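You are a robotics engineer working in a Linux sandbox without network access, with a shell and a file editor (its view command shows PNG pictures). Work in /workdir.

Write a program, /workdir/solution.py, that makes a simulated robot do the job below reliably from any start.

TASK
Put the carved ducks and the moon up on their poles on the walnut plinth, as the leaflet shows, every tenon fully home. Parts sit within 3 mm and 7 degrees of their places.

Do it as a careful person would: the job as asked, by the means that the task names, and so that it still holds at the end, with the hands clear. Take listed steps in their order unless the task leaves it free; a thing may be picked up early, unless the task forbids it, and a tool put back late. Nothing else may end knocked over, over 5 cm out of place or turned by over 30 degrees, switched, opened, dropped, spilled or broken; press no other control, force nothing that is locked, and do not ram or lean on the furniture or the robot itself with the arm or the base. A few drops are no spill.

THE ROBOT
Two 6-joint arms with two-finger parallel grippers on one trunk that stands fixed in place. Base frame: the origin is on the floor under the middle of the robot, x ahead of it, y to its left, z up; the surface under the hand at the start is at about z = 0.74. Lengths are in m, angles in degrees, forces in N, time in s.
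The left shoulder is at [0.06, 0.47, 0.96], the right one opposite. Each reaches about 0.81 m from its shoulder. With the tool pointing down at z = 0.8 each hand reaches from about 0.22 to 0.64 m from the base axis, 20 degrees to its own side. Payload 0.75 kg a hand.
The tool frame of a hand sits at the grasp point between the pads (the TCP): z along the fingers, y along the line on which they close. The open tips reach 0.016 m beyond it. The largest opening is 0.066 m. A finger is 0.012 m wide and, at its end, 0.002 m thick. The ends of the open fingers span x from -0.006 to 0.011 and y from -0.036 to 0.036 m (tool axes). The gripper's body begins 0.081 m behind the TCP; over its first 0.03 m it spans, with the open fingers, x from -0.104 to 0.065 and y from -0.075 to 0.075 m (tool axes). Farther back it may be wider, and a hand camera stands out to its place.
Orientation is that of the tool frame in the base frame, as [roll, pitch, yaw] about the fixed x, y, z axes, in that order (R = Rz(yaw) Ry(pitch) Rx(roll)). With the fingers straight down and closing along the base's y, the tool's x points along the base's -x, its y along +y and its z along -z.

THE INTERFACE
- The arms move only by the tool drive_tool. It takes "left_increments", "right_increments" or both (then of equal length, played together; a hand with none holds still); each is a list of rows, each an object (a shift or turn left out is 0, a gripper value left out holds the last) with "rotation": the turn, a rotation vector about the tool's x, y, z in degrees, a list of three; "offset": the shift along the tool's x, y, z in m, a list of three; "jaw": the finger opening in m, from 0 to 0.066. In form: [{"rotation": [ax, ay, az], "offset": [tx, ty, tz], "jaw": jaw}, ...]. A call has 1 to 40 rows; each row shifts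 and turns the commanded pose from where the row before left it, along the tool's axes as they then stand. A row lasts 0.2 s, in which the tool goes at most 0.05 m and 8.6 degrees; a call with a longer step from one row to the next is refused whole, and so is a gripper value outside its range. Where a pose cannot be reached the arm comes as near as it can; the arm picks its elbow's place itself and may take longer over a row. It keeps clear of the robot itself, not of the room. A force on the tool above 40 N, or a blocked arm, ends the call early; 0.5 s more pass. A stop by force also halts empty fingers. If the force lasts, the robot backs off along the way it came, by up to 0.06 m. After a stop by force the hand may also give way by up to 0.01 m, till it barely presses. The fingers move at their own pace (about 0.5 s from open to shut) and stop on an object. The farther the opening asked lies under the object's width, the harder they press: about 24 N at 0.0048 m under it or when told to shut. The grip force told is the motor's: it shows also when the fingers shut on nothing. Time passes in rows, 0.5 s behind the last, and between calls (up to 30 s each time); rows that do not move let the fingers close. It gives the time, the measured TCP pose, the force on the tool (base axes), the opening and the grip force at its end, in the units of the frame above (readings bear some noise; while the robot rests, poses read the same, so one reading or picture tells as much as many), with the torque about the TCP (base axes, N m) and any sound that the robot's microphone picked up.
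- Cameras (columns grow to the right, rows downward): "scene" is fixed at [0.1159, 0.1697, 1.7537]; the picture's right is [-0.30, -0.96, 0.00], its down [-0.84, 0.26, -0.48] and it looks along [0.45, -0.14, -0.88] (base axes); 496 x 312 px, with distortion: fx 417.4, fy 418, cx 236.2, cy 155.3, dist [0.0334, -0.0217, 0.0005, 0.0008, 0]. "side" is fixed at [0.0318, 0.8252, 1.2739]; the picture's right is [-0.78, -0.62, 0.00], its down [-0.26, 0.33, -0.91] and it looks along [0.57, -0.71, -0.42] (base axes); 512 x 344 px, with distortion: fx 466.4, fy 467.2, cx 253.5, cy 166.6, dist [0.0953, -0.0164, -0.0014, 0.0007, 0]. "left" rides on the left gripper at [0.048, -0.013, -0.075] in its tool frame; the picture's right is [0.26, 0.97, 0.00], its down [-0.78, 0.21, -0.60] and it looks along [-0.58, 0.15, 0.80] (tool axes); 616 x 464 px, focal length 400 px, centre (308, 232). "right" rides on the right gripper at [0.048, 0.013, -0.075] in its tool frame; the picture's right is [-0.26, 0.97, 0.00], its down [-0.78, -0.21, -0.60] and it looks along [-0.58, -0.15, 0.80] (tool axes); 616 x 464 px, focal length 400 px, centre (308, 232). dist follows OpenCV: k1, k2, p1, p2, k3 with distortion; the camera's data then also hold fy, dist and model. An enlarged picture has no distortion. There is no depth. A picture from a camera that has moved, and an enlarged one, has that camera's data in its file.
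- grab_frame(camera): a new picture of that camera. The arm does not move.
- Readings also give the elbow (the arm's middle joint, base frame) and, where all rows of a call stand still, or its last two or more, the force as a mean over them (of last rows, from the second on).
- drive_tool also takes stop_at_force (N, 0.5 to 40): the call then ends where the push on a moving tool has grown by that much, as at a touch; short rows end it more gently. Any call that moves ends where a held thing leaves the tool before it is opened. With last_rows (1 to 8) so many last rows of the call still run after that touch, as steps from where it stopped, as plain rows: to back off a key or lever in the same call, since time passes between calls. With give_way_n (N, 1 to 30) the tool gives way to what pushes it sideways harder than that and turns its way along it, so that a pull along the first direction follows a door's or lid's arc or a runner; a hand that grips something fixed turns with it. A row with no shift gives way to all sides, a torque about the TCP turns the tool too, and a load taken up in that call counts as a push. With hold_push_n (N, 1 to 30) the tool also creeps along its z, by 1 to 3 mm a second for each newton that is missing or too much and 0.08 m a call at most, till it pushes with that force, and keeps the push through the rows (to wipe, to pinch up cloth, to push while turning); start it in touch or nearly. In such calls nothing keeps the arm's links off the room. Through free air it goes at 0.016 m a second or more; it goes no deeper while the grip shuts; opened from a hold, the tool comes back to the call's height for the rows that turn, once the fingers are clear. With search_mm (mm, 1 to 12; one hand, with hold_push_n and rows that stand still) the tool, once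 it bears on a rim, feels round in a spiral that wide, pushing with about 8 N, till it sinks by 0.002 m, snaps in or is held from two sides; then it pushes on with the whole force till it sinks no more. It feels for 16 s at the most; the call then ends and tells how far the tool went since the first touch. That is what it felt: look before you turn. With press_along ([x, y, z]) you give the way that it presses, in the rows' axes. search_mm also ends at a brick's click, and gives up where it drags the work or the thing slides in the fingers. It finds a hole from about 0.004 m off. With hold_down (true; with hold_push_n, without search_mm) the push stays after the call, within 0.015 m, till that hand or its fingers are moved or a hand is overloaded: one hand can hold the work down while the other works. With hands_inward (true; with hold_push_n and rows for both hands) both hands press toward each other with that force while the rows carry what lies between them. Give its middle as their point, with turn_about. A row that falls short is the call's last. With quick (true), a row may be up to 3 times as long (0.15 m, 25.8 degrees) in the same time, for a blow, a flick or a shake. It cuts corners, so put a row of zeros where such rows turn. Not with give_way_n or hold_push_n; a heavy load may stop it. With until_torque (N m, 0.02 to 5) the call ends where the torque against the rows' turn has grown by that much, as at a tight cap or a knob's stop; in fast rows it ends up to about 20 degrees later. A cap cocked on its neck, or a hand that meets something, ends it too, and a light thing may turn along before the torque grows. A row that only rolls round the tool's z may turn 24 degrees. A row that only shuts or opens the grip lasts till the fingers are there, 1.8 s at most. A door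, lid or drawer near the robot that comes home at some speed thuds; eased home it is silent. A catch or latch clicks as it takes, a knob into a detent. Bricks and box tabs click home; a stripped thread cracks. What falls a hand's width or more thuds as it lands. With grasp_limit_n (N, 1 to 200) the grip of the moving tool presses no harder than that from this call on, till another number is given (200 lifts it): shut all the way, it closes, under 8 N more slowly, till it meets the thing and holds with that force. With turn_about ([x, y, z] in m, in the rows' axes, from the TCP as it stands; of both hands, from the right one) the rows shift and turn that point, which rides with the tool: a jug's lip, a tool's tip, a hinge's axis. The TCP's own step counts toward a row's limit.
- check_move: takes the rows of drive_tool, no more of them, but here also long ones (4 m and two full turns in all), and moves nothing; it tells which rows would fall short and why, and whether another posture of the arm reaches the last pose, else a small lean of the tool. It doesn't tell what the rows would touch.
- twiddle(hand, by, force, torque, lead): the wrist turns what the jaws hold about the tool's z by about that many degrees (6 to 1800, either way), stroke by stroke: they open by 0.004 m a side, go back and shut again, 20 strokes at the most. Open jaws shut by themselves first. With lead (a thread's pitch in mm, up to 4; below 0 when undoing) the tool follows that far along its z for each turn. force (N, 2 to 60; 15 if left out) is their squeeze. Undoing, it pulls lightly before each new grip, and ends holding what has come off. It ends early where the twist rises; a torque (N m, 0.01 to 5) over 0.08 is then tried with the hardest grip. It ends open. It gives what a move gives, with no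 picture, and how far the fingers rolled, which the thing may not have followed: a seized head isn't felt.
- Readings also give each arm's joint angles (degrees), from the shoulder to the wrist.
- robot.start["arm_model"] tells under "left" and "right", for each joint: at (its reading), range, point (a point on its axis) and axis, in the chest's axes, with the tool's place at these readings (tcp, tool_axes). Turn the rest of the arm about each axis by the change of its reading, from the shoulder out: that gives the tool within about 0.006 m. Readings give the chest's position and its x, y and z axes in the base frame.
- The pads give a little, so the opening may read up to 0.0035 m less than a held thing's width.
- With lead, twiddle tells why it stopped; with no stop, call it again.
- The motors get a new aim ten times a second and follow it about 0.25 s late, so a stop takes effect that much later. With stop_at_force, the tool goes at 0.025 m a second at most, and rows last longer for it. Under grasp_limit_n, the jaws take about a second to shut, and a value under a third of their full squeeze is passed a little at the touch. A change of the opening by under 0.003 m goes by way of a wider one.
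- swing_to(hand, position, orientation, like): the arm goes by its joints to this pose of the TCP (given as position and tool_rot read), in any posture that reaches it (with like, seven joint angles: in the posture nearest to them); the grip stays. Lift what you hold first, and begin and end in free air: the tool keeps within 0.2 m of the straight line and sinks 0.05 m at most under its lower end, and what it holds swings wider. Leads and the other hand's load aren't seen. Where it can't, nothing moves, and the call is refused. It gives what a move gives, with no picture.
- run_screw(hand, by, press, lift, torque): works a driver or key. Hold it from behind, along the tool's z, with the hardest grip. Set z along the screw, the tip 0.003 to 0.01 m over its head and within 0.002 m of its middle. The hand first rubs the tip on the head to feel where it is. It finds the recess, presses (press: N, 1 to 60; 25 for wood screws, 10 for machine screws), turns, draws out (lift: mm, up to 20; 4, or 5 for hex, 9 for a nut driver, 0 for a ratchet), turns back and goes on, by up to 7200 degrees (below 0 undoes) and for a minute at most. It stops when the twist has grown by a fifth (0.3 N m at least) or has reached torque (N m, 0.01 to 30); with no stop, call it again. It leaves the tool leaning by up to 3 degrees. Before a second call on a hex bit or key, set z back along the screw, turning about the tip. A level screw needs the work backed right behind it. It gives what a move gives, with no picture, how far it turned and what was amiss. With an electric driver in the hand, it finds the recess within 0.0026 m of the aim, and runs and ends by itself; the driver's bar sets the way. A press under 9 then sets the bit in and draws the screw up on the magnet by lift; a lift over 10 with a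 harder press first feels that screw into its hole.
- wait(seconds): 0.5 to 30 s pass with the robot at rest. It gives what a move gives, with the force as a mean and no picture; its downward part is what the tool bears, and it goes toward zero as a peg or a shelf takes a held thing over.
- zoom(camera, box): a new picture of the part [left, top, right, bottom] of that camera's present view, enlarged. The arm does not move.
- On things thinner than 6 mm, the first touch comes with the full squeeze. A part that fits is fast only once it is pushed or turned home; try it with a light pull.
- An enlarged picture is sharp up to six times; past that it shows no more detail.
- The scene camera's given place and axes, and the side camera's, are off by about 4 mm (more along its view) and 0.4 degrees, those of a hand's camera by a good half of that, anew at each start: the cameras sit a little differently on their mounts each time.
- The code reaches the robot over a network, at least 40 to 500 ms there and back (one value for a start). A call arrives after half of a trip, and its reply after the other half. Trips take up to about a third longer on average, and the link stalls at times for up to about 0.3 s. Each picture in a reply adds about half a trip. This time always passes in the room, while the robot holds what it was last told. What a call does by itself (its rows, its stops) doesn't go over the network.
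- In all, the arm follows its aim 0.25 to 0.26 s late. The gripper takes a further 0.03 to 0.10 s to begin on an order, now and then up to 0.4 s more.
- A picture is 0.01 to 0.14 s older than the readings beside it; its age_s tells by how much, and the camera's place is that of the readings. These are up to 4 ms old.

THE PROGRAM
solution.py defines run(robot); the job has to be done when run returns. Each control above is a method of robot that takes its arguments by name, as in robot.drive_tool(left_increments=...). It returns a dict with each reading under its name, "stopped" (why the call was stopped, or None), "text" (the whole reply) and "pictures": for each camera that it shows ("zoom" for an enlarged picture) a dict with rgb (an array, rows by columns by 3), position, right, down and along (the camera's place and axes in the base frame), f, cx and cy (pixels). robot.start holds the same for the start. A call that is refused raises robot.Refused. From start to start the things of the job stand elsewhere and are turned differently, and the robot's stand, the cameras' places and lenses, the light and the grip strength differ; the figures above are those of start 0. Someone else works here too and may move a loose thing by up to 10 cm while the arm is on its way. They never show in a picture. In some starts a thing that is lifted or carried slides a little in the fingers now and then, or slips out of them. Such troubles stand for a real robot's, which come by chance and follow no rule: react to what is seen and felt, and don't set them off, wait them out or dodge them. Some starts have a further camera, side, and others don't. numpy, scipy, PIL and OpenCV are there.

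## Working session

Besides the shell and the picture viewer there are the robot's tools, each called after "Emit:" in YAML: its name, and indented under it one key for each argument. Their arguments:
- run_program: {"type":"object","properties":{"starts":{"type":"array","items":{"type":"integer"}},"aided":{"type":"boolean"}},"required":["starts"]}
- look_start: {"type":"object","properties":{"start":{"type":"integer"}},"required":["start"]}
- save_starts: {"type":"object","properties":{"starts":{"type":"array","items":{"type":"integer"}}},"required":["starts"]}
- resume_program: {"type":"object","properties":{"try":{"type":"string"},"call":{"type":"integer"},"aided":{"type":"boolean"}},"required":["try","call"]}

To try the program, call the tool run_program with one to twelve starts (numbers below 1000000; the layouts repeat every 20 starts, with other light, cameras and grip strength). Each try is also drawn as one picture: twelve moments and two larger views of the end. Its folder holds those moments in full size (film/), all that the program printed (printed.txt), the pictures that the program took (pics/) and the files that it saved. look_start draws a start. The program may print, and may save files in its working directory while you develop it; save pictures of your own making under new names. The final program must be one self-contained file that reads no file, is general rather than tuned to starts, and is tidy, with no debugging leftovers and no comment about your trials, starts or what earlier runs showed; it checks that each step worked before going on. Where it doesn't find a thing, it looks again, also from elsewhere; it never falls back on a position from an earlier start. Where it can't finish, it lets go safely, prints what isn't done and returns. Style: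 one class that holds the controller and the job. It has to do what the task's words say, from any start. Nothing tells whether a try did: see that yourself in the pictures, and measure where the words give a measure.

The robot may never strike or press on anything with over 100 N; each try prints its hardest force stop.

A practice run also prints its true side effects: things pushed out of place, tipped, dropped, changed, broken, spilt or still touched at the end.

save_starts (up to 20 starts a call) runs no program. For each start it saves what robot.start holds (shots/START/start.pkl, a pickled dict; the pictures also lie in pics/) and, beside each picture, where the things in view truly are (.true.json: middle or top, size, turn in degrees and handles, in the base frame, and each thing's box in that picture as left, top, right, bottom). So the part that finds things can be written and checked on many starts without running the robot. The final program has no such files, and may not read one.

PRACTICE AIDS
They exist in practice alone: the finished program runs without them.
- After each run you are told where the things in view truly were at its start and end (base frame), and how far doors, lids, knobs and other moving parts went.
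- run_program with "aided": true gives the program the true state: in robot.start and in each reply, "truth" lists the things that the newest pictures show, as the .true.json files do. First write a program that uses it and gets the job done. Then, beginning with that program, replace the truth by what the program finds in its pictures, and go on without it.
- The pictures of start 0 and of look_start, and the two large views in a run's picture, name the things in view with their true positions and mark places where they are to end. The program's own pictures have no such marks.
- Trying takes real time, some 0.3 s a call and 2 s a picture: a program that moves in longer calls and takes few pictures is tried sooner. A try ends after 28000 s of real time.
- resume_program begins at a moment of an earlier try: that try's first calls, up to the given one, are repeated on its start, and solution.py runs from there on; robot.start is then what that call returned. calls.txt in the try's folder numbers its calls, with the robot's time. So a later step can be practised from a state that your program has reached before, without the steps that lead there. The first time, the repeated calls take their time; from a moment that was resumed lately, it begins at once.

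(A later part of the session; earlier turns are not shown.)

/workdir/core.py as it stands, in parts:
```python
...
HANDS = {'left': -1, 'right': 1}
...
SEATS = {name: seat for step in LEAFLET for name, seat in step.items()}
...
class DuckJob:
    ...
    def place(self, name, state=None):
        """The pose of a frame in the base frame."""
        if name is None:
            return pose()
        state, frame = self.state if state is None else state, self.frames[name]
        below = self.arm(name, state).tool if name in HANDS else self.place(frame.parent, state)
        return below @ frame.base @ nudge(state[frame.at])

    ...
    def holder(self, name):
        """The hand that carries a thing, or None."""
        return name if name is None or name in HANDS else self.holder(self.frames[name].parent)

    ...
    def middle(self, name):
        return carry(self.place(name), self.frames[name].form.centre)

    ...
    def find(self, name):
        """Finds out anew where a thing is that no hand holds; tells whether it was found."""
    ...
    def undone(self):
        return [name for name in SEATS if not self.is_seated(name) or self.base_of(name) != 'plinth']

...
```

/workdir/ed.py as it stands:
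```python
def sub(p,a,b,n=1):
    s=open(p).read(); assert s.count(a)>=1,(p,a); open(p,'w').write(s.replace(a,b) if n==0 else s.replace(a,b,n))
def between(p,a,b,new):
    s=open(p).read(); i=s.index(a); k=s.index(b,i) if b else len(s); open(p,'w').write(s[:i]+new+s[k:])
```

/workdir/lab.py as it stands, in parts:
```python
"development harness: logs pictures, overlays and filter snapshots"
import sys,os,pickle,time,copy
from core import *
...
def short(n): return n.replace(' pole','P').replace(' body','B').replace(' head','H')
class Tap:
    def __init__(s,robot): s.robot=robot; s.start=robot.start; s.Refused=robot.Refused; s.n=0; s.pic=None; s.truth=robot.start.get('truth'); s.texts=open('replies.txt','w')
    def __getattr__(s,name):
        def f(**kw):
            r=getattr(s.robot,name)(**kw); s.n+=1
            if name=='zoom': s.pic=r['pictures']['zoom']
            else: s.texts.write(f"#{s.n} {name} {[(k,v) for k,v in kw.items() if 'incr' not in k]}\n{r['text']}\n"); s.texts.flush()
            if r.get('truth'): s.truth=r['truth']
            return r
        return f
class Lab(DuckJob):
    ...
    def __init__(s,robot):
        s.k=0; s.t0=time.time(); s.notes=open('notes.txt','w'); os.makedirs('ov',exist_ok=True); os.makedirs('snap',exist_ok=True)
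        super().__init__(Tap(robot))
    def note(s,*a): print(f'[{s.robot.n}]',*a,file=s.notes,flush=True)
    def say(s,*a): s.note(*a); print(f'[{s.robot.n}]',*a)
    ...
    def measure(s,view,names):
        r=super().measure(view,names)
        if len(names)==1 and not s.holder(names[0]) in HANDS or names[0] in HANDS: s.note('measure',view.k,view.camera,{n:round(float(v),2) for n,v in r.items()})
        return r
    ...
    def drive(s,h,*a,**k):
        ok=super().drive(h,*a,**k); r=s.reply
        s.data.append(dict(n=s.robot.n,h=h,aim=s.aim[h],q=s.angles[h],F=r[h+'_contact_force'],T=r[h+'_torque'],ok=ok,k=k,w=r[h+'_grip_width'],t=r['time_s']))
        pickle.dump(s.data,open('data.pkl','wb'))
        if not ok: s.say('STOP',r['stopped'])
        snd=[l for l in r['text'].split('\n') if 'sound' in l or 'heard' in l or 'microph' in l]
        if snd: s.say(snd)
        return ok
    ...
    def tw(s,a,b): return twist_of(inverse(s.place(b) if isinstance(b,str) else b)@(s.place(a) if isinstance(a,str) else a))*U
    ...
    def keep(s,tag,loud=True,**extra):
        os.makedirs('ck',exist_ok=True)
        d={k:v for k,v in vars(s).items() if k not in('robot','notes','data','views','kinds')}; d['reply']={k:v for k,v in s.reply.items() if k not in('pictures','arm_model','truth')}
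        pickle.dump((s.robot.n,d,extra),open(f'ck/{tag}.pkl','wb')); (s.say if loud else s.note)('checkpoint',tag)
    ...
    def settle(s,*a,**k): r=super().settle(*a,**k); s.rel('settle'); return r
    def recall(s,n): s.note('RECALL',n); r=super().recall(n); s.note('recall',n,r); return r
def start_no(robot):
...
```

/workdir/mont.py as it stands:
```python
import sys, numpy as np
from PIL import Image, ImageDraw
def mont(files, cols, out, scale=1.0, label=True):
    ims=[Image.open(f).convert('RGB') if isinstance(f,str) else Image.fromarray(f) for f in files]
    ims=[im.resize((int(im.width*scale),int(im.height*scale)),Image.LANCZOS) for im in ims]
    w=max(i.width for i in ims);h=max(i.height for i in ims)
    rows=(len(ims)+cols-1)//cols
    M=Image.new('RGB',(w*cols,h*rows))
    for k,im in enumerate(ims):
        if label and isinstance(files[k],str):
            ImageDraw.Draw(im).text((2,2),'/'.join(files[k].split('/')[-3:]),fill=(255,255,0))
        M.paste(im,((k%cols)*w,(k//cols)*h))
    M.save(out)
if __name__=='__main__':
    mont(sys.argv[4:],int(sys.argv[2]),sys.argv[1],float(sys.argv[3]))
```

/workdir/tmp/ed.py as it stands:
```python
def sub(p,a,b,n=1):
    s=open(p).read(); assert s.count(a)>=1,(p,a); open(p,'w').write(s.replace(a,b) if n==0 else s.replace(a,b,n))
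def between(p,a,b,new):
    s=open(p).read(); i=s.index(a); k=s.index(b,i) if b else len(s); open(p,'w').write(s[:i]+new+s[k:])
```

```bash
cd /workdir && python3 - <<'E'
from ed import *
sub('lab.py',"    def recall(s,n):","""    def find(s,n):
        s.note('FIND',n); k=s.k; r=super().find(n); s.note('found',n,r,s.frames[n].parent,s.middle(n)*1000,'pics',s.k-k); return r
    def check_home(s,n):
        r=super().check_home(n); s.note('home',n,r,s.tw(n,s.place(SEATS[n][0])@SEATS[n][1])); return r
    def guard(s,f,tag,*a):
        t=s.reply['time_s']; s.note('=====',tag,*a,f't={t:.0f}')
        if t>s.limit or s.fails>=s.most: raise Enough()
        try: f(*a)
        except Enough: raise
        except Exception as e:
            s.fails+=1; tb=traceback.extract_tb(e.__traceback__); s.say(f't={s.reply["time_s"]:.0f} FAIL',tag,*a,repr(e),'<'.join(f'{x.name}:{x.lineno}' for x in tb[::-1] if 'core.py' in x.filename)); raise
        finally: s.times.append((short(a[0]) if a else tag,round(s.reply['time_s']-t)))
    limit,most,fails=3000,8,0
    def install(s,n): s.keep('i_'+n.replace(' ','_')+f'_{s.fails}',False); s.guard(super().install,'install',n)
    def survey(s): s.guard(super().survey,'survey')
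    def review(s): s.guard(super().review,'review')
    def return_board(s): s.guard(super().return_board,'return')
    def recover(s,*a): s.guard(super().recover,'recover',*a)
    def work(s):
        try: super().work()
        except Enough: print('ENOUGH; undone',s.undone())
        finally: print(' '.join(f'{n}:{t}' for n,t in s.times),f'real {time.time()-s.t0:.0f} cpu {time.process_time():.0f} MB {resource.getrusage(0).ru_maxrss//1000}')
    def recall(s,n):""")
sub('lab.py',"import sys,os,pickle,time,copy","import sys,os,pickle,time,copy,traceback,resource")
sub('lab.py',"class Tap:","class Enough(BaseException): pass\nclass Tap:")
sub('lab.py',"s.k=0; s.t0","s.times=[]; s.k=0; s.t0")
sub('lab.py',"        pickle.dump(s.data,open('data.pkl','wb'))\n","        pickle.dump(s.data[-1],open('data.pkl','ab'))\n")
sub('lab.py',"if len(names)==1 and not s.holder(names[0]) in HANDS or names[0] in HANDS:","if len(names)==1 and not s.holder(names[0]) in HANDS or names[0] in HANDS:")
E
cat dbg.py; cat > solution.py <<'E'
import sys; sys.path.insert(0,'/workdir')
from lab import *
def run(robot): Lab(robot).work()
E
df -h /workdir | tail -1; du -sh runs/016_start2 runs; free -m
```

```text
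import numpy as np, cv2
def overlay(job,view,rgb,names=None,scale=1,gamma=0.75,state=None,text=''):
    im=cv2.resize((255*(rgb/255.)**gamma).astype(np.uint8),None,fx=scale,fy=scale,interpolation=cv2.INTER_CUBIC)
    for n,S in job.edges_of(view,names or job.things(),job.state if state is None else state).items():
        for uv,t,s in zip(S.pixels,S.span*0.22,S.rim):
            c=(uv+0.5)*scale-0.5
            cv2.line(im,tuple(int(v) for v in (c-t*scale)*8),tuple(int(v) for v in(c+t*scale)*8),(0,255,0) if s else (255,0,255),1,cv2.LINE_AA,3)
    if text: cv2.putText(im,text,(4,14),0,0.45,(0,0,0),3); cv2.putText(im,text,(4,14),0,0.45,(255,255,0))
    return im
/dev/vda        252G  3.6G   78G   5% /
226M	runs/016_start2
1.9G	runs
               total        used        free      shared  buff/cache   available
Mem:            3991         346        3427          13         440        3644
Swap:              0           0           0
```

Emit:
run_program:
  starts: [8,10,11,13,15,17,18,19]

```text
start 8: the program ran to its end; ended at 2328 s after 1295 calls; force stops 0; side effects: none; picture: runs/019_start8/film.png
truly, at the start (base frame, m): walnut plinth middle [0.55, 0.13, 0.758], turned -90.0 degrees; shortest pole middle [0.526, 0.363, 0.787], turned -79.0 degrees; cherry duck body middle [0.587, -0.11, 0.767], turned -90.0 degrees; cherry duck head middle [0.523, -0.215, 0.781], turned -90.0 degrees; short pole middle [0.503, 0.491, 0.8], turned -79.0 degrees; black duck body middle [0.459, -0.11, 0.767], turned -90.0 degrees; black duck head middle [0.651, -0.215, 0.781], turned -90.0 degrees; middle pole middle [0.514, 0.427, 0.812], turned -79.0 degrees; pale duck body middle [0.523, -0.11, 0.767], turned -90.0 degrees; pale duck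 head middle [0.459, -0.215, 0.781], turned -90.0 degrees; long pole middle [0.601, 0.509, 0.825], turned -79.0 degrees; walnut duck body middle [0.651, -0.11, 0.767], turned -90.0 degrees; walnut duck head middle [0.587, -0.215, 0.781], turned -90.0 degrees; longest pole middle [0.613, 0.445, 0.837], turned -79.0 degrees; gilded moon middle [0.625, 0.382, 0.789], turned -79.0 degrees; duck board middle [0.555, -0.155, 0.751], turned -90.0 degrees
truly, at the end (base frame, m): walnut plinth middle [0.55, 0.13, 0.758], turned -90.0 degrees; shortest pole middle [0.521, 0.202, 0.799], turned 0.0 degrees; cherry duck body middle [0.522, 0.21, 0.84], turned -91.0 degrees; cherry duck head middle [0.521, 0.171, 0.868], turned -91.0 degrees; short pole middle [0.521, 0.058, 0.812], turned -180.0 degrees; black duck body middle [0.521, 0.049, 0.865], turned 91.0 degrees; black duck head middle [0.52, 0.088, 0.893], turned 91.0 degrees; middle pole middle [0.585, 0.015, 0.824], turned -91.0 degrees; pale duck body middle [0.585, 0.006, 0.89], turned 89.0 degrees; pale duck head middle [0.586, 0.045, 0.918], turned 89.0 degrees; long pole middle [0.585, 0.245, 0.837], turned -90.0 degrees; walnut duck body middle [0.585, 0.254, 0.915], turned -91.0 degrees; walnut duck head middle [0.584, 0.215, 0.943], turned -91.0 degrees; longest pole middle [0.585, 0.13, 0.849], turned -90.0 degrees; gilded moon middle [0.585, 0.131, 0.946], turned -90.0 degrees; blue duster middle [0.483, 0.624, 0.755]
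[36] t=49 FAIL survey Setback('the rack is not where it was') see:983<sort_rack:1350<survey:1385
Setback: the rack is not where it was.
[72] t=95 FAIL survey Setback('the rack is not where it was') see:983<sort_rack:1350<survey:1385
Setback: the rack is not where it was.
All parts are home.
survey:49 survey:46 survey:176 middleP:88 longestP:90 longP:93 paleB:221 moon:101 walnutB:286 shortP:103 shortestP:94 blackB:160 cherryB:156 paleH:144 cherryH:157 walnutH:149 blackH:150 return:42 review:22 real 4202 cpu 585 MB 274

start 10: the program ran to its end; ended at 1907 s after 1137 calls; force stops 0; side effects: none; picture: runs/019_start10/film.png
truly, at the start (base frame, m): walnut plinth middle [0.541, 0.129, 0.758], turned -92.0 degrees; shortest pole middle [0.527, 0.348, 0.787], turned -85.0 degrees; cherry duck body middle [0.587, -0.11, 0.767], turned -90.0 degrees; cherry duck head middle [0.523, -0.216, 0.781], turned -90.0 degrees; short pole middle [0.517, 0.478, 0.8], turned -85.0 degrees; black duck body middle [0.459, -0.11, 0.767], turned -90.0 degrees; black duck head middle [0.651, -0.216, 0.781], turned -90.0 degrees; middle pole middle [0.522, 0.413, 0.812], turned -85.0 degrees; pale duck body middle [0.523, -0.11, 0.767], turned -90.0 degrees; pale duck head middle [0.459, -0.216, 0.781], turned -90.0 degrees; long pole middle [0.616, 0.486, 0.825], turned -85.0 degrees; walnut duck body middle [0.651, -0.11, 0.767], turned -90.0 degrees; walnut duck head middle [0.587, -0.216, 0.781], turned -90.0 degrees; longest pole middle [0.622, 0.421, 0.837], turned -85.0 degrees; gilded moon middle [0.627, 0.356, 0.789], turned -85.0 degrees; duck board middle [0.555, -0.155, 0.751], turned -90.0 degrees
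truly, at the end (base frame, m): walnut plinth middle [0.541, 0.129, 0.758], turned -92.0 degrees; shortest pole middle [0.514, 0.202, 0.799], turned -2.0 degrees; cherry duck body middle [0.515, 0.21, 0.84], turned -91.0 degrees; cherry duck head middle [0.514, 0.171, 0.868], turned -93.0 degrees; short pole middle [0.509, 0.058, 0.812], turned 179.0 degrees; black duck body middle [0.509, 0.049, 0.865], turned 89.0 degrees; black duck head middle [0.51, 0.088, 0.893], turned 89.0 degrees; middle pole middle [0.572, 0.012, 0.824], turned 177.0 degrees; pale duck body middle [0.572, 0.004, 0.89], turned 86.0 degrees; pale duck head middle [0.574, 0.043, 0.918], turned 86.0 degrees; long pole middle [0.579, 0.242, 0.837], turned -92.0 degrees; walnut duck body middle [0.579, 0.251, 0.915], turned -91.0 degrees; walnut duck head middle [0.579, 0.212, 0.943], turned -91.0 degrees; longest pole middle [0.576, 0.127, 0.849], turned -91.0 degrees; gilded moon middle [0.576, 0.127, 0.946], turned -91.0 degrees; blue duster middle [0.484, 0.624, 0.755]
All parts are home.
survey:55 middleP:94 longestP:85 longP:85 paleB:177 moon:81 walnutB:217 shortP:91 shortestP:84 blackB:137 cherryB:146 paleH:91 cherryH:140 walnutH:216 blackH:148 return:37 review:21 real 3549 cpu 490 MB 267

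start 11: the program ran to its end; ended at 1966 s after 1156 calls; force stops 0; side effects: none; picture: runs/019_start11/film.png
truly, at the start (base frame, m): walnut plinth middle [0.526, 0.126, 0.758], turned -92.0 degrees; shortest pole middle [0.514, 0.355, 0.787], turned -94.0 degrees; cherry duck body middle [0.587, -0.11, 0.767], turned -90.0 degrees; cherry duck head middle [0.523, -0.215, 0.781], turned -90.0 degrees; short pole middle [0.523, 0.485, 0.8], turned -94.0 degrees; black duck body middle [0.459, -0.11, 0.767], turned -90.0 degrees; black duck head middle [0.651, -0.215, 0.781], turned -90.0 degrees; middle pole middle [0.519, 0.42, 0.812], turned -94.0 degrees; pale duck body middle [0.523, -0.11, 0.767], turned -90.0 degrees; pale duck head middle [0.459, -0.215, 0.781], turned -90.0 degrees; long pole middle [0.623, 0.477, 0.825], turned -94.0 degrees; walnut duck body middle [0.651, -0.11, 0.767], turned -90.0 degrees; walnut duck head middle [0.587, -0.215, 0.781], turned -90.0 degrees; longest pole middle [0.618, 0.412, 0.837], turned -94.0 degrees; gilded moon middle [0.613, 0.347, 0.789], turned -94.0 degrees; duck board middle [0.555, -0.155, 0.751], turned -90.0 degrees
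truly, at the end (base frame, m): walnut plinth middle [0.526, 0.126, 0.758], turned -92.0 degrees; shortest pole middle [0.5, 0.199, 0.799], turned -3.0 degrees; cherry duck body middle [0.5, 0.207, 0.84], turned -93.0 degrees; cherry duck head middle [0.498, 0.168, 0.868], turned -93.0 degrees; short pole middle [0.494, 0.055, 0.812], turned 179.0 degrees; black duck body middle [0.494, 0.046, 0.865], turned 89.0 degrees; black duck head middle [0.495, 0.085, 0.893], turned 89.0 degrees; middle pole middle [0.556, 0.01, 0.824], turned 178.0 degrees; pale duck body middle [0.556, 0.001, 0.89], turned 87.0 degrees; pale duck head middle [0.558, 0.04, 0.918], turned 87.0 degrees; long pole middle [0.565, 0.24, 0.837], turned -93.0 degrees; walnut duck body middle [0.566, 0.248, 0.915], turned -93.0 degrees; walnut duck head middle [0.564, 0.209, 0.943], turned -94.0 degrees; longest pole middle [0.561, 0.125, 0.849], turned 177.0 degrees; gilded moon middle [0.561, 0.124, 0.946], turned -93.0 degrees; blue duster middle [0.483, 0.624, 0.755]
All parts are home.
survey:52 middleP:93 longestP:94 longP:86 paleB:160 moon:89 walnutB:222 shortP:90 shortestP:89 blackB:152 cherryB:247 paleH:84 cherryH:138 walnutH:138 blackH:169 return:43 review:17 real 3774 cpu 512 MB 261

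start 13: the program ran to its end; ended at 442 s after 337 calls; force stops 7, the hardest at 45 N; side effects: none; picture: runs/019_start13/film.png
truly, at the start (base frame, m): walnut plinth middle [0.53, 0.127, 0.758], turned -83.0 degrees; shortest pole middle [0.51, 0.345, 0.787], turned -90.0 degrees; cherry duck body middle [0.587, -0.11, 0.767], turned -90.0 degrees; cherry duck head middle [0.523, -0.215, 0.781], turned -90.0 degrees; short pole middle [0.51, 0.475, 0.8], turned -90.0 degrees; black duck body middle [0.459, -0.11, 0.767], turned -90.0 degrees; black duck head middle [0.651, -0.215, 0.781], turned -90.0 degrees; middle pole middle [0.51, 0.41, 0.812], turned -90.0 degrees; pale duck body middle [0.523, -0.11, 0.767], turned -90.0 degrees; pale duck head middle [0.459, -0.215, 0.781], turned -90.0 degrees; long pole middle [0.61, 0.475, 0.825], turned -90.0 degrees; walnut duck body middle [0.651, -0.11, 0.767], turned -90.0 degrees; walnut duck head middle [0.587, -0.215, 0.781], turned -90.0 degrees; longest pole middle [0.61, 0.41, 0.837], turned -90.0 degrees; gilded moon middle [0.61, 0.345, 0.789], turned -90.0 degrees; duck board middle [0.555, -0.155, 0.751], turned -90.0 degrees
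truly, at the end (base frame, m): walnut plinth middle [0.53, 0.127, 0.758], turned -83.0 degrees; shortest pole middle [0.54, 0.369, 0.787], turned -102.0 degrees; cherry duck body middle [0.587, -0.11, 0.767], turned -90.0 degrees; cherry duck head middle [0.523, -0.215, 0.781], turned -90.0 degrees; short pole middle [0.57, 0.496, 0.8], turned -102.0 degrees; black duck body middle [0.459, -0.11, 0.767], turned -90.0 degrees; black duck head middle [0.651, -0.215, 0.781], turned -90.0 degrees; middle pole middle [0.555, 0.432, 0.812], turned -103.0 degrees; pale duck body middle [0.523, -0.11, 0.767], turned -90.0 degrees; pale duck head middle [0.459, -0.215, 0.781], turned -90.0 degrees; long pole middle [0.666, 0.475, 0.825], turned -103.0 degrees; walnut duck body middle [0.651, -0.11, 0.767], turned -90.0 degrees; walnut duck head middle [0.587, -0.215, 0.781], turned -90.0 degrees; longest pole middle [0.652, 0.411, 0.837], turned -103.0 degrees; gilded moon middle [0.637, 0.348, 0.789], turned -103.0 degrees; blue duster middle [0.483, 0.624, 0.755]
its limit at 42 N (the readings are from after the stop); the commanded pose is now the measured one
[166] STOP stopped in row 7 (left hand): the force on the tool passed its limit at 41 N (the readings are from after the stop); the commanded pose is now the measured one
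[167] STOP stopped in row 5 (left hand): the force on the tool passed its limit at 40 N (the readings are from after the stop); the commanded pose is now the measured one
[169] STOP stopped in row 3 (left hand): the force on the tool passed its limit at 45 N (the readings are from after the stop); the commanded pose is now the measured one
[171] STOP stopped in row 4 (left hand): the force on the tool passed its limit at 42 N (the readings are from after the stop); the commanded pose is now the measured one
[173] STOP stopped in row 4 (left hand): the force on the tool passed its limit at 45 N (the readings are from after the stop); the commanded pose is now the measured one
[177] t=255 FAIL install middle pole Setback('the fingers missed the middle pole') grasp:1428<take:1434<install:1577
Setback: the fingers missed the middle pole.
[223] t=306 FAIL install middle pole Setback('no grip was found for the middle pole') route:1215<install:1575
Setback: no grip was found for the middle pole.
[244] t=331 FAIL install middle pole Setback('no grip was found for the middle pole') route:1215<install:1575
Setback: no grip was found for the middle pole.
[269] t=361 FAIL install middle pole Setback('the middle pole is not where it was') see:983<grasp:1418<take:1434<install:1577
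Setback: the middle pole is not where it was.
[310] STOP stopped in row 4 (left hand): the force on the tool passed its limit at 41 N (the readings are from after the stop); the commanded pose is now the measured one
[314] t=417 FAIL install middle pole Setback('the fingers missed the middle pole') grasp:1428<take:1434<install:1577
Setback: the fingers missed the middle pole.
[335] t=435 FAIL install middle pole Setback('no grip was found for the middle pole') route:1215<install:1575
Setback: no grip was found for the middle pole.
Stopping: all tries with the middle pole failed.
Not done: middle pole, longest pole, long pole, pale body, moon, walnut body, short pole, shortest pole, black body, cherry body, pale head, cherry head, walnut head, black head.
survey:84 middleP:13 middleP:110 middleP:47 middleP:51 middleP:0 middleP:25 middleP:0 middleP:20 middleP:10 middleP:19 middleP:38 middleP:18 middleP:0 real 938 cpu 206 MB 209

start 15: the program ran to its end; ended at 2063 s after 1332 calls; force stops 0; side effects: none; picture: runs/019_start15/film.png
truly, at the start (base frame, m): walnut plinth middle [0.536, 0.133, 0.758], turned -91.0 degrees; shortest pole middle [0.506, 0.357, 0.787], turned -98.0 degrees; cherry duck body middle [0.587, -0.11, 0.767], turned -90.0 degrees; cherry duck head middle [0.523, -0.216, 0.781], turned -90.0 degrees; short pole middle [0.524, 0.486, 0.8], turned -98.0 degrees; black duck body middle [0.459, -0.11, 0.767], turned -90.0 degrees; black duck head middle [0.651, -0.216, 0.781], turned -90.0 degrees; middle pole middle [0.515, 0.421, 0.812], turned -98.0 degrees; pale duck body middle [0.523, -0.11, 0.767], turned -90.0 degrees; pale duck head middle [0.459, -0.216, 0.781], turned -90.0 degrees; long pole middle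 [0.623, 0.472, 0.825], turned -98.0 degrees; walnut duck body middle [0.651, -0.11, 0.767], turned -90.0 degrees; walnut duck head middle [0.587, -0.216, 0.781], turned -90.0 degrees; longest pole middle [0.614, 0.407, 0.837], turned -98.0 degrees; gilded moon middle [0.605, 0.343, 0.789], turned -98.0 degrees; duck board middle [0.555, -0.155, 0.751], turned -90.0 degrees
truly, at the end (base frame, m): walnut plinth middle [0.536, 0.133, 0.758], turned -91.0 degrees; shortest pole middle [0.508, 0.205, 0.799], turned -2.0 degrees; cherry duck body middle [0.509, 0.214, 0.84], turned -92.0 degrees; cherry duck head middle [0.507, 0.175, 0.868], turned -93.0 degrees; short pole middle [0.506, 0.061, 0.812], turned 179.0 degrees; black duck body middle [0.506, 0.053, 0.865], turned 89.0 degrees; black duck head middle [0.546, -0.243, 0.761], turned -95.0 degrees; middle pole middle [0.569, 0.017, 0.824], turned 179.0 degrees; pale duck body middle [0.569, 0.008, 0.89], turned 89.0 degrees; pale duck head middle [0.569, 0.047, 0.918], turned 89.0 degrees; long pole middle [0.573, 0.247, 0.837], turned 179.0 degrees; walnut duck body middle [0.574, 0.256, 0.915], turned -92.0 degrees; walnut duck head middle [0.573, 0.217, 0.943], turned -91.0 degrees; longest pole middle [0.571, 0.132, 0.849], turned 179.0 degrees; gilded moon middle [0.571, 0.132, 0.946], turned -91.0 degrees; blue duster middle [0.484, 0.624, 0.755]
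[1009] t=1620 FAIL install black head Setback('the black head is not where it was') see:983<grasp:1418<take:1434<install:1577
Setback: the black head is not where it was.
[1109] t=1779 FAIL install black head Setback('no grip was found for the black head') route:1215<install:1575
Setback: no grip was found for the black head.
[1211] t=1928 FAIL install black head Setback('no grip was found for the black head') route:1215<install:1575
Setback: no grip was found for the black head.
[1241] t=1961 FAIL install black head Setback('no grip was found for the black head') route:1215<install:1575
Setback: no grip was found for the black head.
[1271] t=1994 FAIL install black head Setback('no grip was found for the black head') route:1215<install:1575
Setback: no grip was found for the black head.
[1301] t=2024 FAIL install black head Setback('no grip was found for the black head') route:1215<install:1575
Setback: no grip was found for the black head.
[1330] t=2056 FAIL install black head Setback('no grip was found for the black head') route:1215<install:1575
Setback: no grip was found for the black head.
Stopping: all tries with the black head failed.
Not done: black head.
survey:50 middleP:79 longestP:80 longP:80 paleB:209 moon:84 walnutB:193 shortP:83 shortestP:82 blackB:138 cherryB:138 paleH:87 cherryH:161 walnutH:139 blackH:20 blackH:159 blackH:0 blackH:149 blackH:0 blackH:33 blackH:0 blackH:32 blackH:0 blackH:31 blackH:0 blackH:32 blackH:0 real 4133 cpu 737 MB 263

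start 17: the program ran to its end; ended at 256 s after 164 calls; force stops 0; side effects: none; picture: runs/019_start17/film.png
truly, at the start (base frame, m): walnut plinth middle [0.55, 0.132, 0.758], turned -98.0 degrees; shortest pole middle [0.51, 0.345, 0.787], turned -90.0 degrees; cherry duck body middle [0.587, -0.11, 0.767], turned -90.0 degrees; cherry duck head middle [0.523, -0.215, 0.781], turned -90.0 degrees; short pole middle [0.51, 0.475, 0.8], turned -90.0 degrees; black duck body middle [0.459, -0.11, 0.767], turned -90.0 degrees; black duck head middle [0.651, -0.215, 0.781], turned -90.0 degrees; middle pole middle [0.51, 0.41, 0.812], turned -90.0 degrees; pale duck body middle [0.523, -0.11, 0.767], turned -90.0 degrees; pale duck head middle [0.459, -0.215, 0.781], turned -90.0 degrees; long pole middle [0.61, 0.475, 0.825], turned -90.0 degrees; walnut duck body middle [0.651, -0.11, 0.767], turned -90.0 degrees; walnut duck head middle [0.587, -0.215, 0.781], turned -90.0 degrees; longest pole middle [0.61, 0.41, 0.837], turned -90.0 degrees; gilded moon middle [0.61, 0.345, 0.789], turned -90.0 degrees; duck board middle [0.555, -0.155, 0.751], turned -90.0 degrees
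truly, at the end (base frame, m): walnut plinth middle [0.55, 0.132, 0.758], turned -98.0 degrees; shortest pole middle [0.51, 0.345, 0.787], turned -90.0 degrees; cherry duck body middle [0.587, -0.11, 0.767], turned -90.0 degrees; cherry duck head middle [0.523, -0.215, 0.781], turned -90.0 degrees; short pole middle [0.51, 0.475, 0.8], turned -90.0 degrees; black duck body middle [0.459, -0.11, 0.767], turned -90.0 degrees; black duck head middle [0.651, -0.215, 0.781], turned -90.0 degrees; middle pole middle [0.51, 0.41, 0.812], turned -90.0 degrees; pale duck body middle [0.523, -0.11, 0.767], turned -90.0 degrees; pale duck head middle [0.459, -0.215, 0.781], turned -90.0 degrees; long pole middle [0.61, 0.475, 0.825], turned -90.0 degrees; walnut duck body middle [0.651, -0.11, 0.767], turned -90.0 degrees; walnut duck head middle [0.587, -0.215, 0.781], turned -90.0 degrees; longest pole middle [0.61, 0.41, 0.837], turned -90.0 degrees; gilded moon middle [0.61, 0.345, 0.789], turned -90.0 degrees; blue duster middle [0.483, 0.624, 0.755]
[89] t=154 FAIL survey Setback('the rack is not where it was') see:983<sort_rack:1350<survey:1385
Setback: the rack is not where it was.
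[126] t=200 FAIL survey Setback('the rack is not where it was') see:983<sort_rack:1350<survey:1385
Setback: the rack is not where it was.
[162] t=247 FAIL survey Setback('the rack is not where it was') see:983<sort_rack:1350<survey:1385
Setback: the rack is not where it was.
Stopping: all tries with the plinth failed.
Not done: middle pole, longest pole, long pole, pale body, moon, walnut body, short pole, shortest pole, black body, cherry body, pale head, cherry head, walnut head, black head.
survey:154 survey:46 survey:48 real 536 cpu 115 MB 186

start 18: the program ran to its end; ended at 2035 s after 1247 calls; force stops 0; side effects: none; picture: runs/019_start18/film.png
truly, at the start (base frame, m): walnut plinth middle [0.529, 0.128, 0.758], turned -90.0 degrees; shortest pole middle [0.51, 0.361, 0.787], turned -95.0 degrees; cherry duck body middle [0.587, -0.11, 0.767], turned -90.0 degrees; cherry duck head middle [0.523, -0.216, 0.781], turned -90.0 degrees; short pole middle [0.522, 0.49, 0.8], turned -95.0 degrees; black duck body middle [0.459, -0.11, 0.767], turned -90.0 degrees; black duck head middle [0.651, -0.216, 0.781], turned -90.0 degrees; middle pole middle [0.516, 0.426, 0.812], turned -95.0 degrees; pale duck body middle [0.523, -0.11, 0.767], turned -90.0 degrees; pale duck head middle [0.459, -0.216, 0.781], turned -90.0 degrees; long pole middle [0.622, 0.481, 0.825], turned -95.0 degrees; walnut duck body middle [0.651, -0.11, 0.767], turned -90.0 degrees; walnut duck head middle [0.587, -0.216, 0.781], turned -90.0 degrees; longest pole middle [0.616, 0.417, 0.837], turned -95.0 degrees; gilded moon middle [0.61, 0.352, 0.789], turned -95.0 degrees; green t-shirt middle [0.608, -0.36, 0.784]
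truly, at the end (base frame, m): walnut plinth middle [0.529, 0.128, 0.758], turned -90.0 degrees; shortest pole middle [0.5, 0.2, 0.799], turned 1.0 degrees; cherry duck body middle [0.5, 0.209, 0.84], turned -89.0 degrees; cherry duck head middle [0.5, 0.17, 0.868], turned -90.0 degrees; short pole middle [0.5, 0.056, 0.812], turned -180.0 degrees; black duck body middle [0.5, 0.048, 0.865], turned 90.0 degrees; black duck head middle [0.583, -0.257, 0.752], turned 79.0 degrees; middle pole middle [0.564, 0.014, 0.824], turned -179.0 degrees; pale duck body middle [0.564, 0.005, 0.89], turned 91.0 degrees; pale duck head middle [0.563, 0.044, 0.918], turned 91.0 degrees; long pole middle [0.563, 0.244, 0.837], turned -179.0 degrees; walnut duck body middle [0.563, 0.252, 0.915], turned -90.0 degrees; walnut duck head middle [0.563, 0.213, 0.943], turned -89.0 degrees; longest pole middle [0.564, 0.129, 0.849], turned -180.0 degrees; gilded moon middle [0.564, 0.129, 0.946], turned -90.0 degrees; blue duster middle [0.484, 0.624, 0.755]
[1061] t=1808 FAIL install black head Setback('the black head is not where it was') see:983<grasp:1418<take:1434<install:1577
Setback: the black head is not where it was.
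[1096] t=1853 FAIL install black head Setback('no grip was found for the black head') route:1215<install:1575
Setback: no grip was found for the black head.
[1126] t=1888 FAIL install black head Setback('no grip was found for the black head') route:1215<install:1575
Setback: no grip was found for the black head.
[1156] t=1922 FAIL install black head Setback('no grip was found for the black head') route:1215<install:1575
Setback: no grip was found for the black head.
[1186] t=1957 FAIL install black head Setback('no grip was found for the black head') route:1215<install:1575
Setback: no grip was found for the black head.
[1215] t=1992 FAIL install black head Setback('no grip was found for the black head') route:1215<install:1575
Setback: no grip was found for the black head.
[1245] t=2028 FAIL install black head Setback('no grip was found for the black head') route:1215<install:1575
Setback: no grip was found for the black head.
Stopping: all tries with the black head failed.
Not done: black head.
survey:57 middleP:85 longestP:93 longP:88 paleB:182 moon:97 walnutB:219 shortP:99 shortestP:97 blackB:230 cherryB:148 paleH:97 cherryH:150 walnutH:147 blackH:19 blackH:45 blackH:0 blackH:35 blackH:0 blackH:34 blackH:0 blackH:35 blackH:0 blackH:35 blackH:0 blackH:37 blackH:0 real 3913 cpu 573 MB 271

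start 19: the program ran to its end; ended at 1772 s after 1141 calls; force stops 0; side effects: none; picture: runs/019_start19/film.png
truly, at the start (base frame, m): walnut plinth middle [0.526, 0.133, 0.758], turned -98.0 degrees; shortest pole middle [0.523, 0.352, 0.787], turned -94.0 degrees; cherry duck body middle [0.587, -0.11, 0.767], turned -90.0 degrees; cherry duck head middle [0.523, -0.215, 0.781], turned -90.0 degrees; short pole middle [0.532, 0.481, 0.8], turned -94.0 degrees; black duck body middle [0.459, -0.11, 0.767], turned -90.0 degrees; black duck head middle [0.651, -0.215, 0.781], turned -90.0 degrees; middle pole middle [0.527, 0.417, 0.812], turned -94.0 degrees; pale duck body middle [0.523, -0.11, 0.767], turned -90.0 degrees; pale duck head middle [0.459, -0.215, 0.781], turned -90.0 degrees; long pole middle [0.632, 0.475, 0.825], turned -94.0 degrees; walnut duck body middle [0.651, -0.11, 0.767], turned -90.0 degrees; walnut duck head middle [0.587, -0.215, 0.781], turned -90.0 degrees; longest pole middle [0.627, 0.41, 0.837], turned -94.0 degrees; gilded moon middle [0.623, 0.345, 0.789], turned -94.0 degrees; duck board middle [0.555, -0.155, 0.751], turned -90.0 degrees
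truly, at the end (base frame, m): walnut plinth middle [0.526, 0.133, 0.758], turned -98.0 degrees; shortest pole middle [0.507, 0.208, 0.799], turned -8.0 degrees; cherry duck body middle [0.508, 0.217, 0.84], turned -99.0 degrees; cherry duck head middle [0.502, 0.179, 0.868], turned -99.0 degrees; short pole middle [0.487, 0.065, 0.812], turned 173.0 degrees; black duck body middle [0.486, 0.057, 0.865], turned 82.0 degrees; black duck head middle [0.491, 0.096, 0.893], turned 83.0 degrees; middle pole middle [0.545, 0.014, 0.824], turned 172.0 degrees; pale duck body middle [0.543, 0.005, 0.89], turned 81.0 degrees; pale duck head middle [0.549, 0.044, 0.918], turned 81.0 degrees; long pole middle [0.576, 0.242, 0.837], turned -98.0 degrees; walnut duck body middle [0.577, 0.25, 0.915], turned -98.0 degrees; walnut duck head middle [0.572, 0.211, 0.943], turned -98.0 degrees; longest pole middle [0.56, 0.128, 0.849], turned -97.0 degrees; gilded moon middle [0.56, 0.128, 0.946], turned -97.0 degrees; blue duster middle [0.483, 0.624, 0.755]
[697] t=1046 FAIL install cherry body Setback('no free way was found for the left arm') search:1064<travel:1066<park:1074<approach:1406<grasp:1417<take:1434<install:1577
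Setback: no free way was found for the left arm.
All parts are home.
survey:49 middleP:80 longestP:76 longP:72 paleB:172 moon:104 walnutB:197 shortP:88 shortestP:85 blackB:121 cherryB:0 cherryB:60 cherryB:106 paleH:82 cherryH:155 walnutH:129 blackH:132 return:40 review:20 real 3473 cpu 520 MB 273
```

View /workdir/runs/019_start10/film.png

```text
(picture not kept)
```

```bash
cd /workdir; cp -r src tmp/src_019; for s in 8 13 17; do echo == $s; head -60 runs/019_start$s/notes.txt | cut -c1-170 | grep -v "measure.*\(body\|head\|pole\)" | head -44; done
```

```text
== 8
[0] ===== survey t=0
[1] measure 0 left {'left': 0.9}
[3] measure 1 right {'right': 0.9}
[4] FIND plinth
[6] measure 3 scene {'plinth': 0.9}
[10] pic 4 scene f940 1.1s plinth:90
[10] pic 5 side f926 4.8s plinth:74
[10] found plinth True table [550.   133.14 758.41] pics 4
[10] FIND board
[12] measure 7 scene {'board': 0.82}
[16] pic 8 scene f953 1.6s plinth:89 board:81
[16] pic 9 side f1165 0.5s plinth:76 board:76
[16] found board True table [ 555.77 -156.1   751.08] pics 4
[16] FIND rack
[18] measure 11 scene {'rack': 0.68}
[18] measure 11 scene {'rack': 0.68}
[18] measure 11 scene {'rack': 0.68}
[18] measure 11 scene {'rack': 0.69}
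[19] measure 12 scene {'rack': 0.7}
[19] measure 12 scene {'rack': 0.7}
[19] measure 12 scene {'rack': 0.7}
[19] measure 12 scene {'rack': 0.7}
[20] measure 13 scene {'rack': 0.51}
[20] measure 13 scene {'rack': 0.51}
[20] measure 13 scene {'rack': 0.51}
[20] measure 13 scene {'rack': 0.5}
[21] measure 14 scene {'rack': 0.39}
[21] measure 14 scene {'rack': 0.39}
[21] measure 14 scene {'rack': 0.39}
[21] measure 14 scene {'rack': 0.39}
[25] pic 15 left f400 1.7s plinth:87 board:77
[27] measure 17 left {'rack': 0.55}
[27] measure 17 left {'rack': 0.63}
[27] measure 17 left {'rack': 0.0}
[27] measure 17 left {'rack': 0.38}
[28] measure 18 left {'rack': 0.56}
[28] measure 18 left {'rack': 0.0}
[28] measure 18 left {'rack': 0.54}
[28] measure 18 left {'rack': 0.61}
[29] measure 19 left {'rack': 0.9}
[33] pic 20 scene f1168 0.1s plinth:90 rack:9
[33] pic 21 side f1055 0.7s plinth:77 board:74 rack:23
[33] found rack True table [560.95 211.96 752.28] pics 12
[36] pic 22 scene f1072 0.6s plinth:89 board:80 rack:11
== 13
[0] ===== survey t=0
[1] measure 0 left {'left': 0.91}
[3] measure 1 right {'right': 0.9}
[4] FIND plinth
[6] measure 3 scene {'plinth': 0.88}
[10] pic 4 scene f930 1.0s plinth:89
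[10] pic 5 side f933 2.4s plinth:79
[10] found plinth True table [529.21 132.11 757.78] pics 4
[10] FIND board
[12] measure 7 scene {'board': 0.79}
[16] pic 8 scene f930 1.2s plinth:88 board:79
[16] pic 9 side f704 1.2s plinth:82 board:66
[16] found board True table [ 553.39 -155.54  750.49] pics 4
[16] FIND rack
[18] measure 11 scene {'rack': 0.4}
[18] measure 11 scene {'rack': 0.4}
[18] measure 11 scene {'rack': 0.39}
[18] measure 11 scene {'rack': 0.4}
[19] measure 12 scene {'rack': 0.5}
[19] measure 12 scene {'rack': 0.5}
[19] measure 12 scene {'rack': 0.5}
[19] measure 12 scene {'rack': 0.5}
[20] measure 13 scene {'rack': 0.31}
[20] measure 13 scene {'rack': 0.31}
[20] measure 13 scene {'rack': 0.32}
[20] measure 13 scene {'rack': 0.3}
[21] measure 14 scene {'rack': 0.69}
[21] measure 14 scene {'rack': 0.69}
[21] measure 14 scene {'rack': 0.69}
[21] measure 14 scene {'rack': 0.69}
[25] pic 15 left f400 2.4s plinth:87 board:69
[27] measure 17 left {'rack': 0.0}
[27] measure 17 left {'rack': 0.36}
[27] measure 17 left {'rack': 0.0}
[27] measure 17 left {'rack': 0.6}
[28] measure 18 left {'rack': 0.56}
[28] measure 18 left {'rack': 0.47}
[28] measure 18 left {'rack': 0.57}
[28] measure 18 left {'rack': 0.44}
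[29] measure 19 left {'rack': 0.39}
[29] measure 19 left {'rack': 0.38}
[29] measure 19 left {'rack': 0.4}
[29] measure 19 left {'rack': 0.0}
[30] measure 20 left {'rack': 0.0}
== 17
[0] ===== survey t=0
[1] measure 0 left {'left': 0.9}
[3] measure 1 right {'right': 0.89}
[4] FIND plinth
[6] measure 3 scene {'plinth': 0.9}
[10] pic 4 scene f924 0.4s plinth:90
[10] pic 5 side f926 1.5s plinth:70
[10] found plinth True table [551.   127.76 759.48] pics 4
[10] FIND board
[12] measure 7 scene {'board': 0.78}
[16] pic 8 scene f938 0.5s plinth:90 board:80
[16] pic 9 side f684 0.7s plinth:68 board:68
[16] found board True table [ 556.58 -158.84  752.05] pics 4
[16] FIND rack
[18] measure 11 scene {'rack': 0.68}
[18] measure 11 scene {'rack': 0.68}
[18] measure 11 scene {'rack': 0.68}
[18] measure 11 scene {'rack': 0.68}
[19] measure 12 scene {'rack': 0.68}
[19] measure 12 scene {'rack': 0.69}
[19] measure 12 scene {'rack': 0.69}
[19] measure 12 scene {'rack': 0.41}
[20] measure 13 scene {'rack': 0.51}
[20] measure 13 scene {'rack': 0.51}
[20] measure 13 scene {'rack': 0.51}
[20] measure 13 scene {'rack': 0.5}
[21] measure 14 scene {'rack': 0.4}
[21] measure 14 scene {'rack': 0.39}
[21] measure 14 scene {'rack': 0.39}
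[21] measure 14 scene {'rack': 0.39}
[25] pic 15 left f400 2.2s plinth:88 board:77
[27] measure 17 left {'rack': 0.44}
[27] measure 17 left {'rack': 0.46}
[27] measure 17 left {'rack': 0.55}
[27] measure 17 left {'rack': 0.0}
[28] measure 18 left {'rack': 0.66}
[28] measure 18 left {'rack': 0.0}
[28] measure 18 left {'rack': 0.53}
[28] measure 18 left {'rack': 0.34}
[29] measure 19 left {'rack': 0.0}
[29] measure 19 left {'rack': 0.72}
[29] measure 19 left {'rack': 0.71}
[29] measure 19 left {'rack': 0.0}
[30] measure 20 left {'rack': 0.44}
```

```bash
cd /workdir && ls runs/019_start8/pics | head -30; cat runs/019_start8/pics/$(ls runs/019_start8/pics | grep json | sed -n 12p); python3 - <<'E'
import cv2,glob
from mont import mont
ims=[]
for st in (8,13,17):
    f=sorted(glob.glob(f'runs/019_start{st}/pics/*zoom*.png'))
    ims+=[cv2.imread(x)[...,::-1] for x in f[10:15]]
mont(ims,5,'tmp/a.png',0.7)
E
```

```text
000_left.json
000_left.png
000_right.json
000_right.png
000_scene.json
000_scene.png
000_side.json
000_side.png
001_zoom.json
001_zoom.png
004_zoom.json
004_zoom.png
006_zoom.json
006_zoom.png
007_zoom.json
007_zoom.png
011_zoom.json
011_zoom.png
012_zoom.json
012_zoom.png
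013_zoom.json
013_zoom.png
015_zoom.json
015_zoom.png
018_zoom.json
018_zoom.png
019_zoom.json
019_zoom.png
020_zoom.json
020_zoom.png
{"position": [0.2334, 0.1704, 1.7992], "right": [-0.3059, -0.9521, 0.0], "down": [-0.8907, 0.2862, -0.3533], "along": [0.3364, -0.1081, -0.9355], "f": 1012.1, "cx": 63.2, "cy": 163.8, "age_s": 0.039}
```

View /workdir/tmp/a.png

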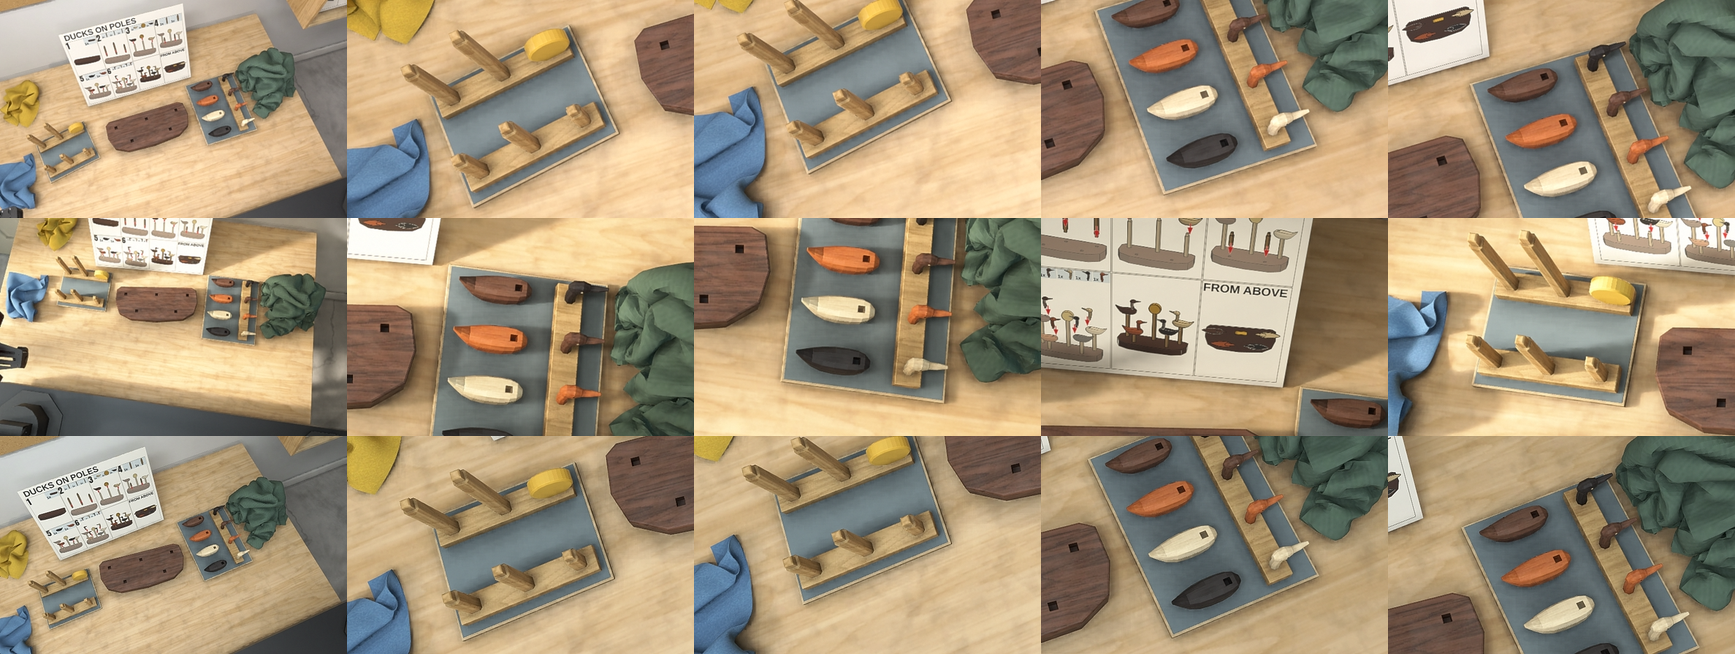

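```bash
cd /workdir && sed -n 45,150p runs/019_start13/notes.txt | cut -c1-200 | grep -v "measure.*rack" | head -70
```

```text
[35] pic 21 right f400 0.6s plinth:88 board:85
[41] pic 24 scene f1168 0.6s plinth:86 board:87 rack:62
[41] pic 25 side f860 0.3s plinth:77 board:66 rack:49
[41] found rack True table [ 506.94 -150.12  751.43] pics 16
[44] pic 26 scene f1069 0.4s plinth:87 board:79 rack:61
[44] pic 27 side f812 0.3s plinth:78 board:64 rack:48
[44] RECALL rack
[44] recall rack False
[44] pic 26 scene f1069 0.8s plinth:87 board:79 rack:64 middleP:29 longP:40 shortestP:17
[44] pic 27 side f812 1.2s plinth:81 board:66 rack:48 middleP:29 longestP:33 longP:40 moon:30 shortP:41 shortestP:38
[48] pic 28 scene f1126 0.3s plinth:86 board:77 rack:65 middleP:30 longP:37 shortestP:16
[48] pic 29 side f846 0.3s plinth:79 board:65 rack:50 middleP:27 longestP:33 longP:38 moon:27 shortP:41 shortestP:36
[48] pic 28 scene f1126 0.4s plinth:86 board:77 rack:65 middleP:20 longP:37 shortestP:12 blackB:87
[48] pic 29 side f846 0.5s plinth:79 board:67 rack:51 middleP:27 longestP:33 longP:38 paleB:78 moon:28 walnutB:88 shortP:41 shortestP:36 blackB:91 cherryB:86
[48] pic 28 scene f1126 0.3s plinth:86 board:77 rack:65 middleP:20 longP:37 walnutB:87 shortestP:12
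[48] pic 29 side f846 0.5s plinth:79 board:67 rack:51 middleP:27 longestP:33 longP:38 paleB:88 moon:28 walnutB:91 shortP:41 shortestP:36 blackB:86 cherryB:78
[48] pic 28 scene f1126 0.5s plinth:86 board:78 rack:65 middleP:23 longP:39 walnutB:87 shortestP:13 paleH:84 blackH:72
[48] pic 29 side f846 0.5s plinth:79 board:69 rack:50 middleP:26 longestP:32 longP:38 paleB:88 moon:27 walnutB:91 shortP:41 shortestP:36 blackB:85 cherryB:87 paleH:83 cherryH:78 walnutH:84 blackH:86
[48] pic 28 scene f1126 0.4s plinth:86 board:78 rack:66 middleP:23 longP:38 walnutB:87 shortestP:13 paleH:71 cherryH:84
[48] pic 29 side f846 0.6s plinth:79 board:69 rack:51 middleP:25 longestP:32 longP:38 paleB:88 moon:27 walnutB:91 shortP:41 shortestP:36 blackB:85 cherryB:88 paleH:85 cherryH:83 walnutH:79 blackH:84
[51] pic 30 scene f1125 0.6s plinth:87 board:81 rack:71 middleP:26 walnutB:86
[51] pic 31 side f1112 2.3s plinth:77 board:87 rack:56 middleP:20 longestP:30 longP:29 paleB:77 moon:24 walnutB:90 shortP:22 shortestP:26 blackB:87 cherryB:83 blackH:85
[55] pic 32 left f400 1.9s plinth:90 board:78 rack:56 middleP:42 longestP:26 paleB:85 moon:15 walnutB:85 shortP:32 shortestP:30 blackB:87 cherryB:88 blackH:86
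[55] RECALL rack
[55] recall rack False
[59] pic 33 right f400 1.2s plinth:85 board:84 rack:27 longestP:22 longP:20 paleB:90 moon:24 shortP:31 blackB:88 cherryB:89 paleH:64 cherryH:86 walnutH:87 blackH:85
[59] checkpoint i_middle_pole_0
[59] ===== install middle pole t=84
[59] route middle pole 6.0s cost 1.7 left (0, 0, np.float64(70.0)) [ 0.   -0.71 -0.71]
[59] grasp middle pole left
[64] pic 34 left f400 1.4s plinth:86 board:89 rack:67 middleP:30 longestP:0 paleB:87 moon:11 walnutB:73 shortestP:16
[64] RECALL middle pole
[64] measure 34 left {'middle pole': 0.53}
[64] recall middle pole False
[64] t=98 FAIL install middle pole Setback('the middle pole is not where it was') see:983<grasp:1418<take:1434<install:1577
[64] ===== recover middle pole False t=98
[66] FIND plinth
[67] measure 35 scene {'plinth': 0.88}
[71] pic 36 scene f942 1.5s plinth:88 board:82 rack:71 middleP:13 paleB:86 moon:20 walnutB:88 shortestP:38 blackB:86 cherryB:87
[71] pic 37 side f933 0.9s plinth:71 board:88 rack:63 middleP:21 longestP:31 longP:33 paleB:83 moon:28 walnutB:90 shortP:40 shortestP:32 blackB:88 cherryB:86 paleH:87 walnutH:83 blackH:86
[71] found plinth True table [529.34 126.18 758.23] pics 3
[71] FIND board
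[72] measure 38 scene {'board': 0.8}
[75] pic 39 scene f930 4.1s plinth:88 board:80 rack:51 middleP:14 longestP:22 longP:29 paleB:86 moon:21 walnutB:87 shortP:19 shortestP:18 blackB:86 cherryB:88 paleH:79 cherryH:86 walnutH:84 blackH:86
[75] pic 40 side f695 1.7s plinth:78 board:71 rack:50 middleP:35 longestP:36 longP:39 paleB:81 moon:29 shortP:41 shortestP:36 blackB:88 cherryB:87 paleH:87 cherryH:83 walnutH:83 blackH:86
[75] found board True table [ 553.88 -156.32  751.35] pics 3
[75] FIND rack
[86] pic 48 right f400 0.8s plinth:86 board:83 rack:45 middleP:35 longestP:20 longP:27 paleB:87 moon:32 walnutB:89 shortP:38 shortestP:21 blackB:90 cherryB:86 paleH:83 cherryH:87 walnutH:87 blackH:88
[97] pic 55 left f400 3.1s plinth:86 board:85 rack:60 middleP:37 longestP:9 longP:25 paleB:87 moon:17 walnutB:84 shortestP:22 blackB:86 cherryB:90 paleH:83 blackH:90
```

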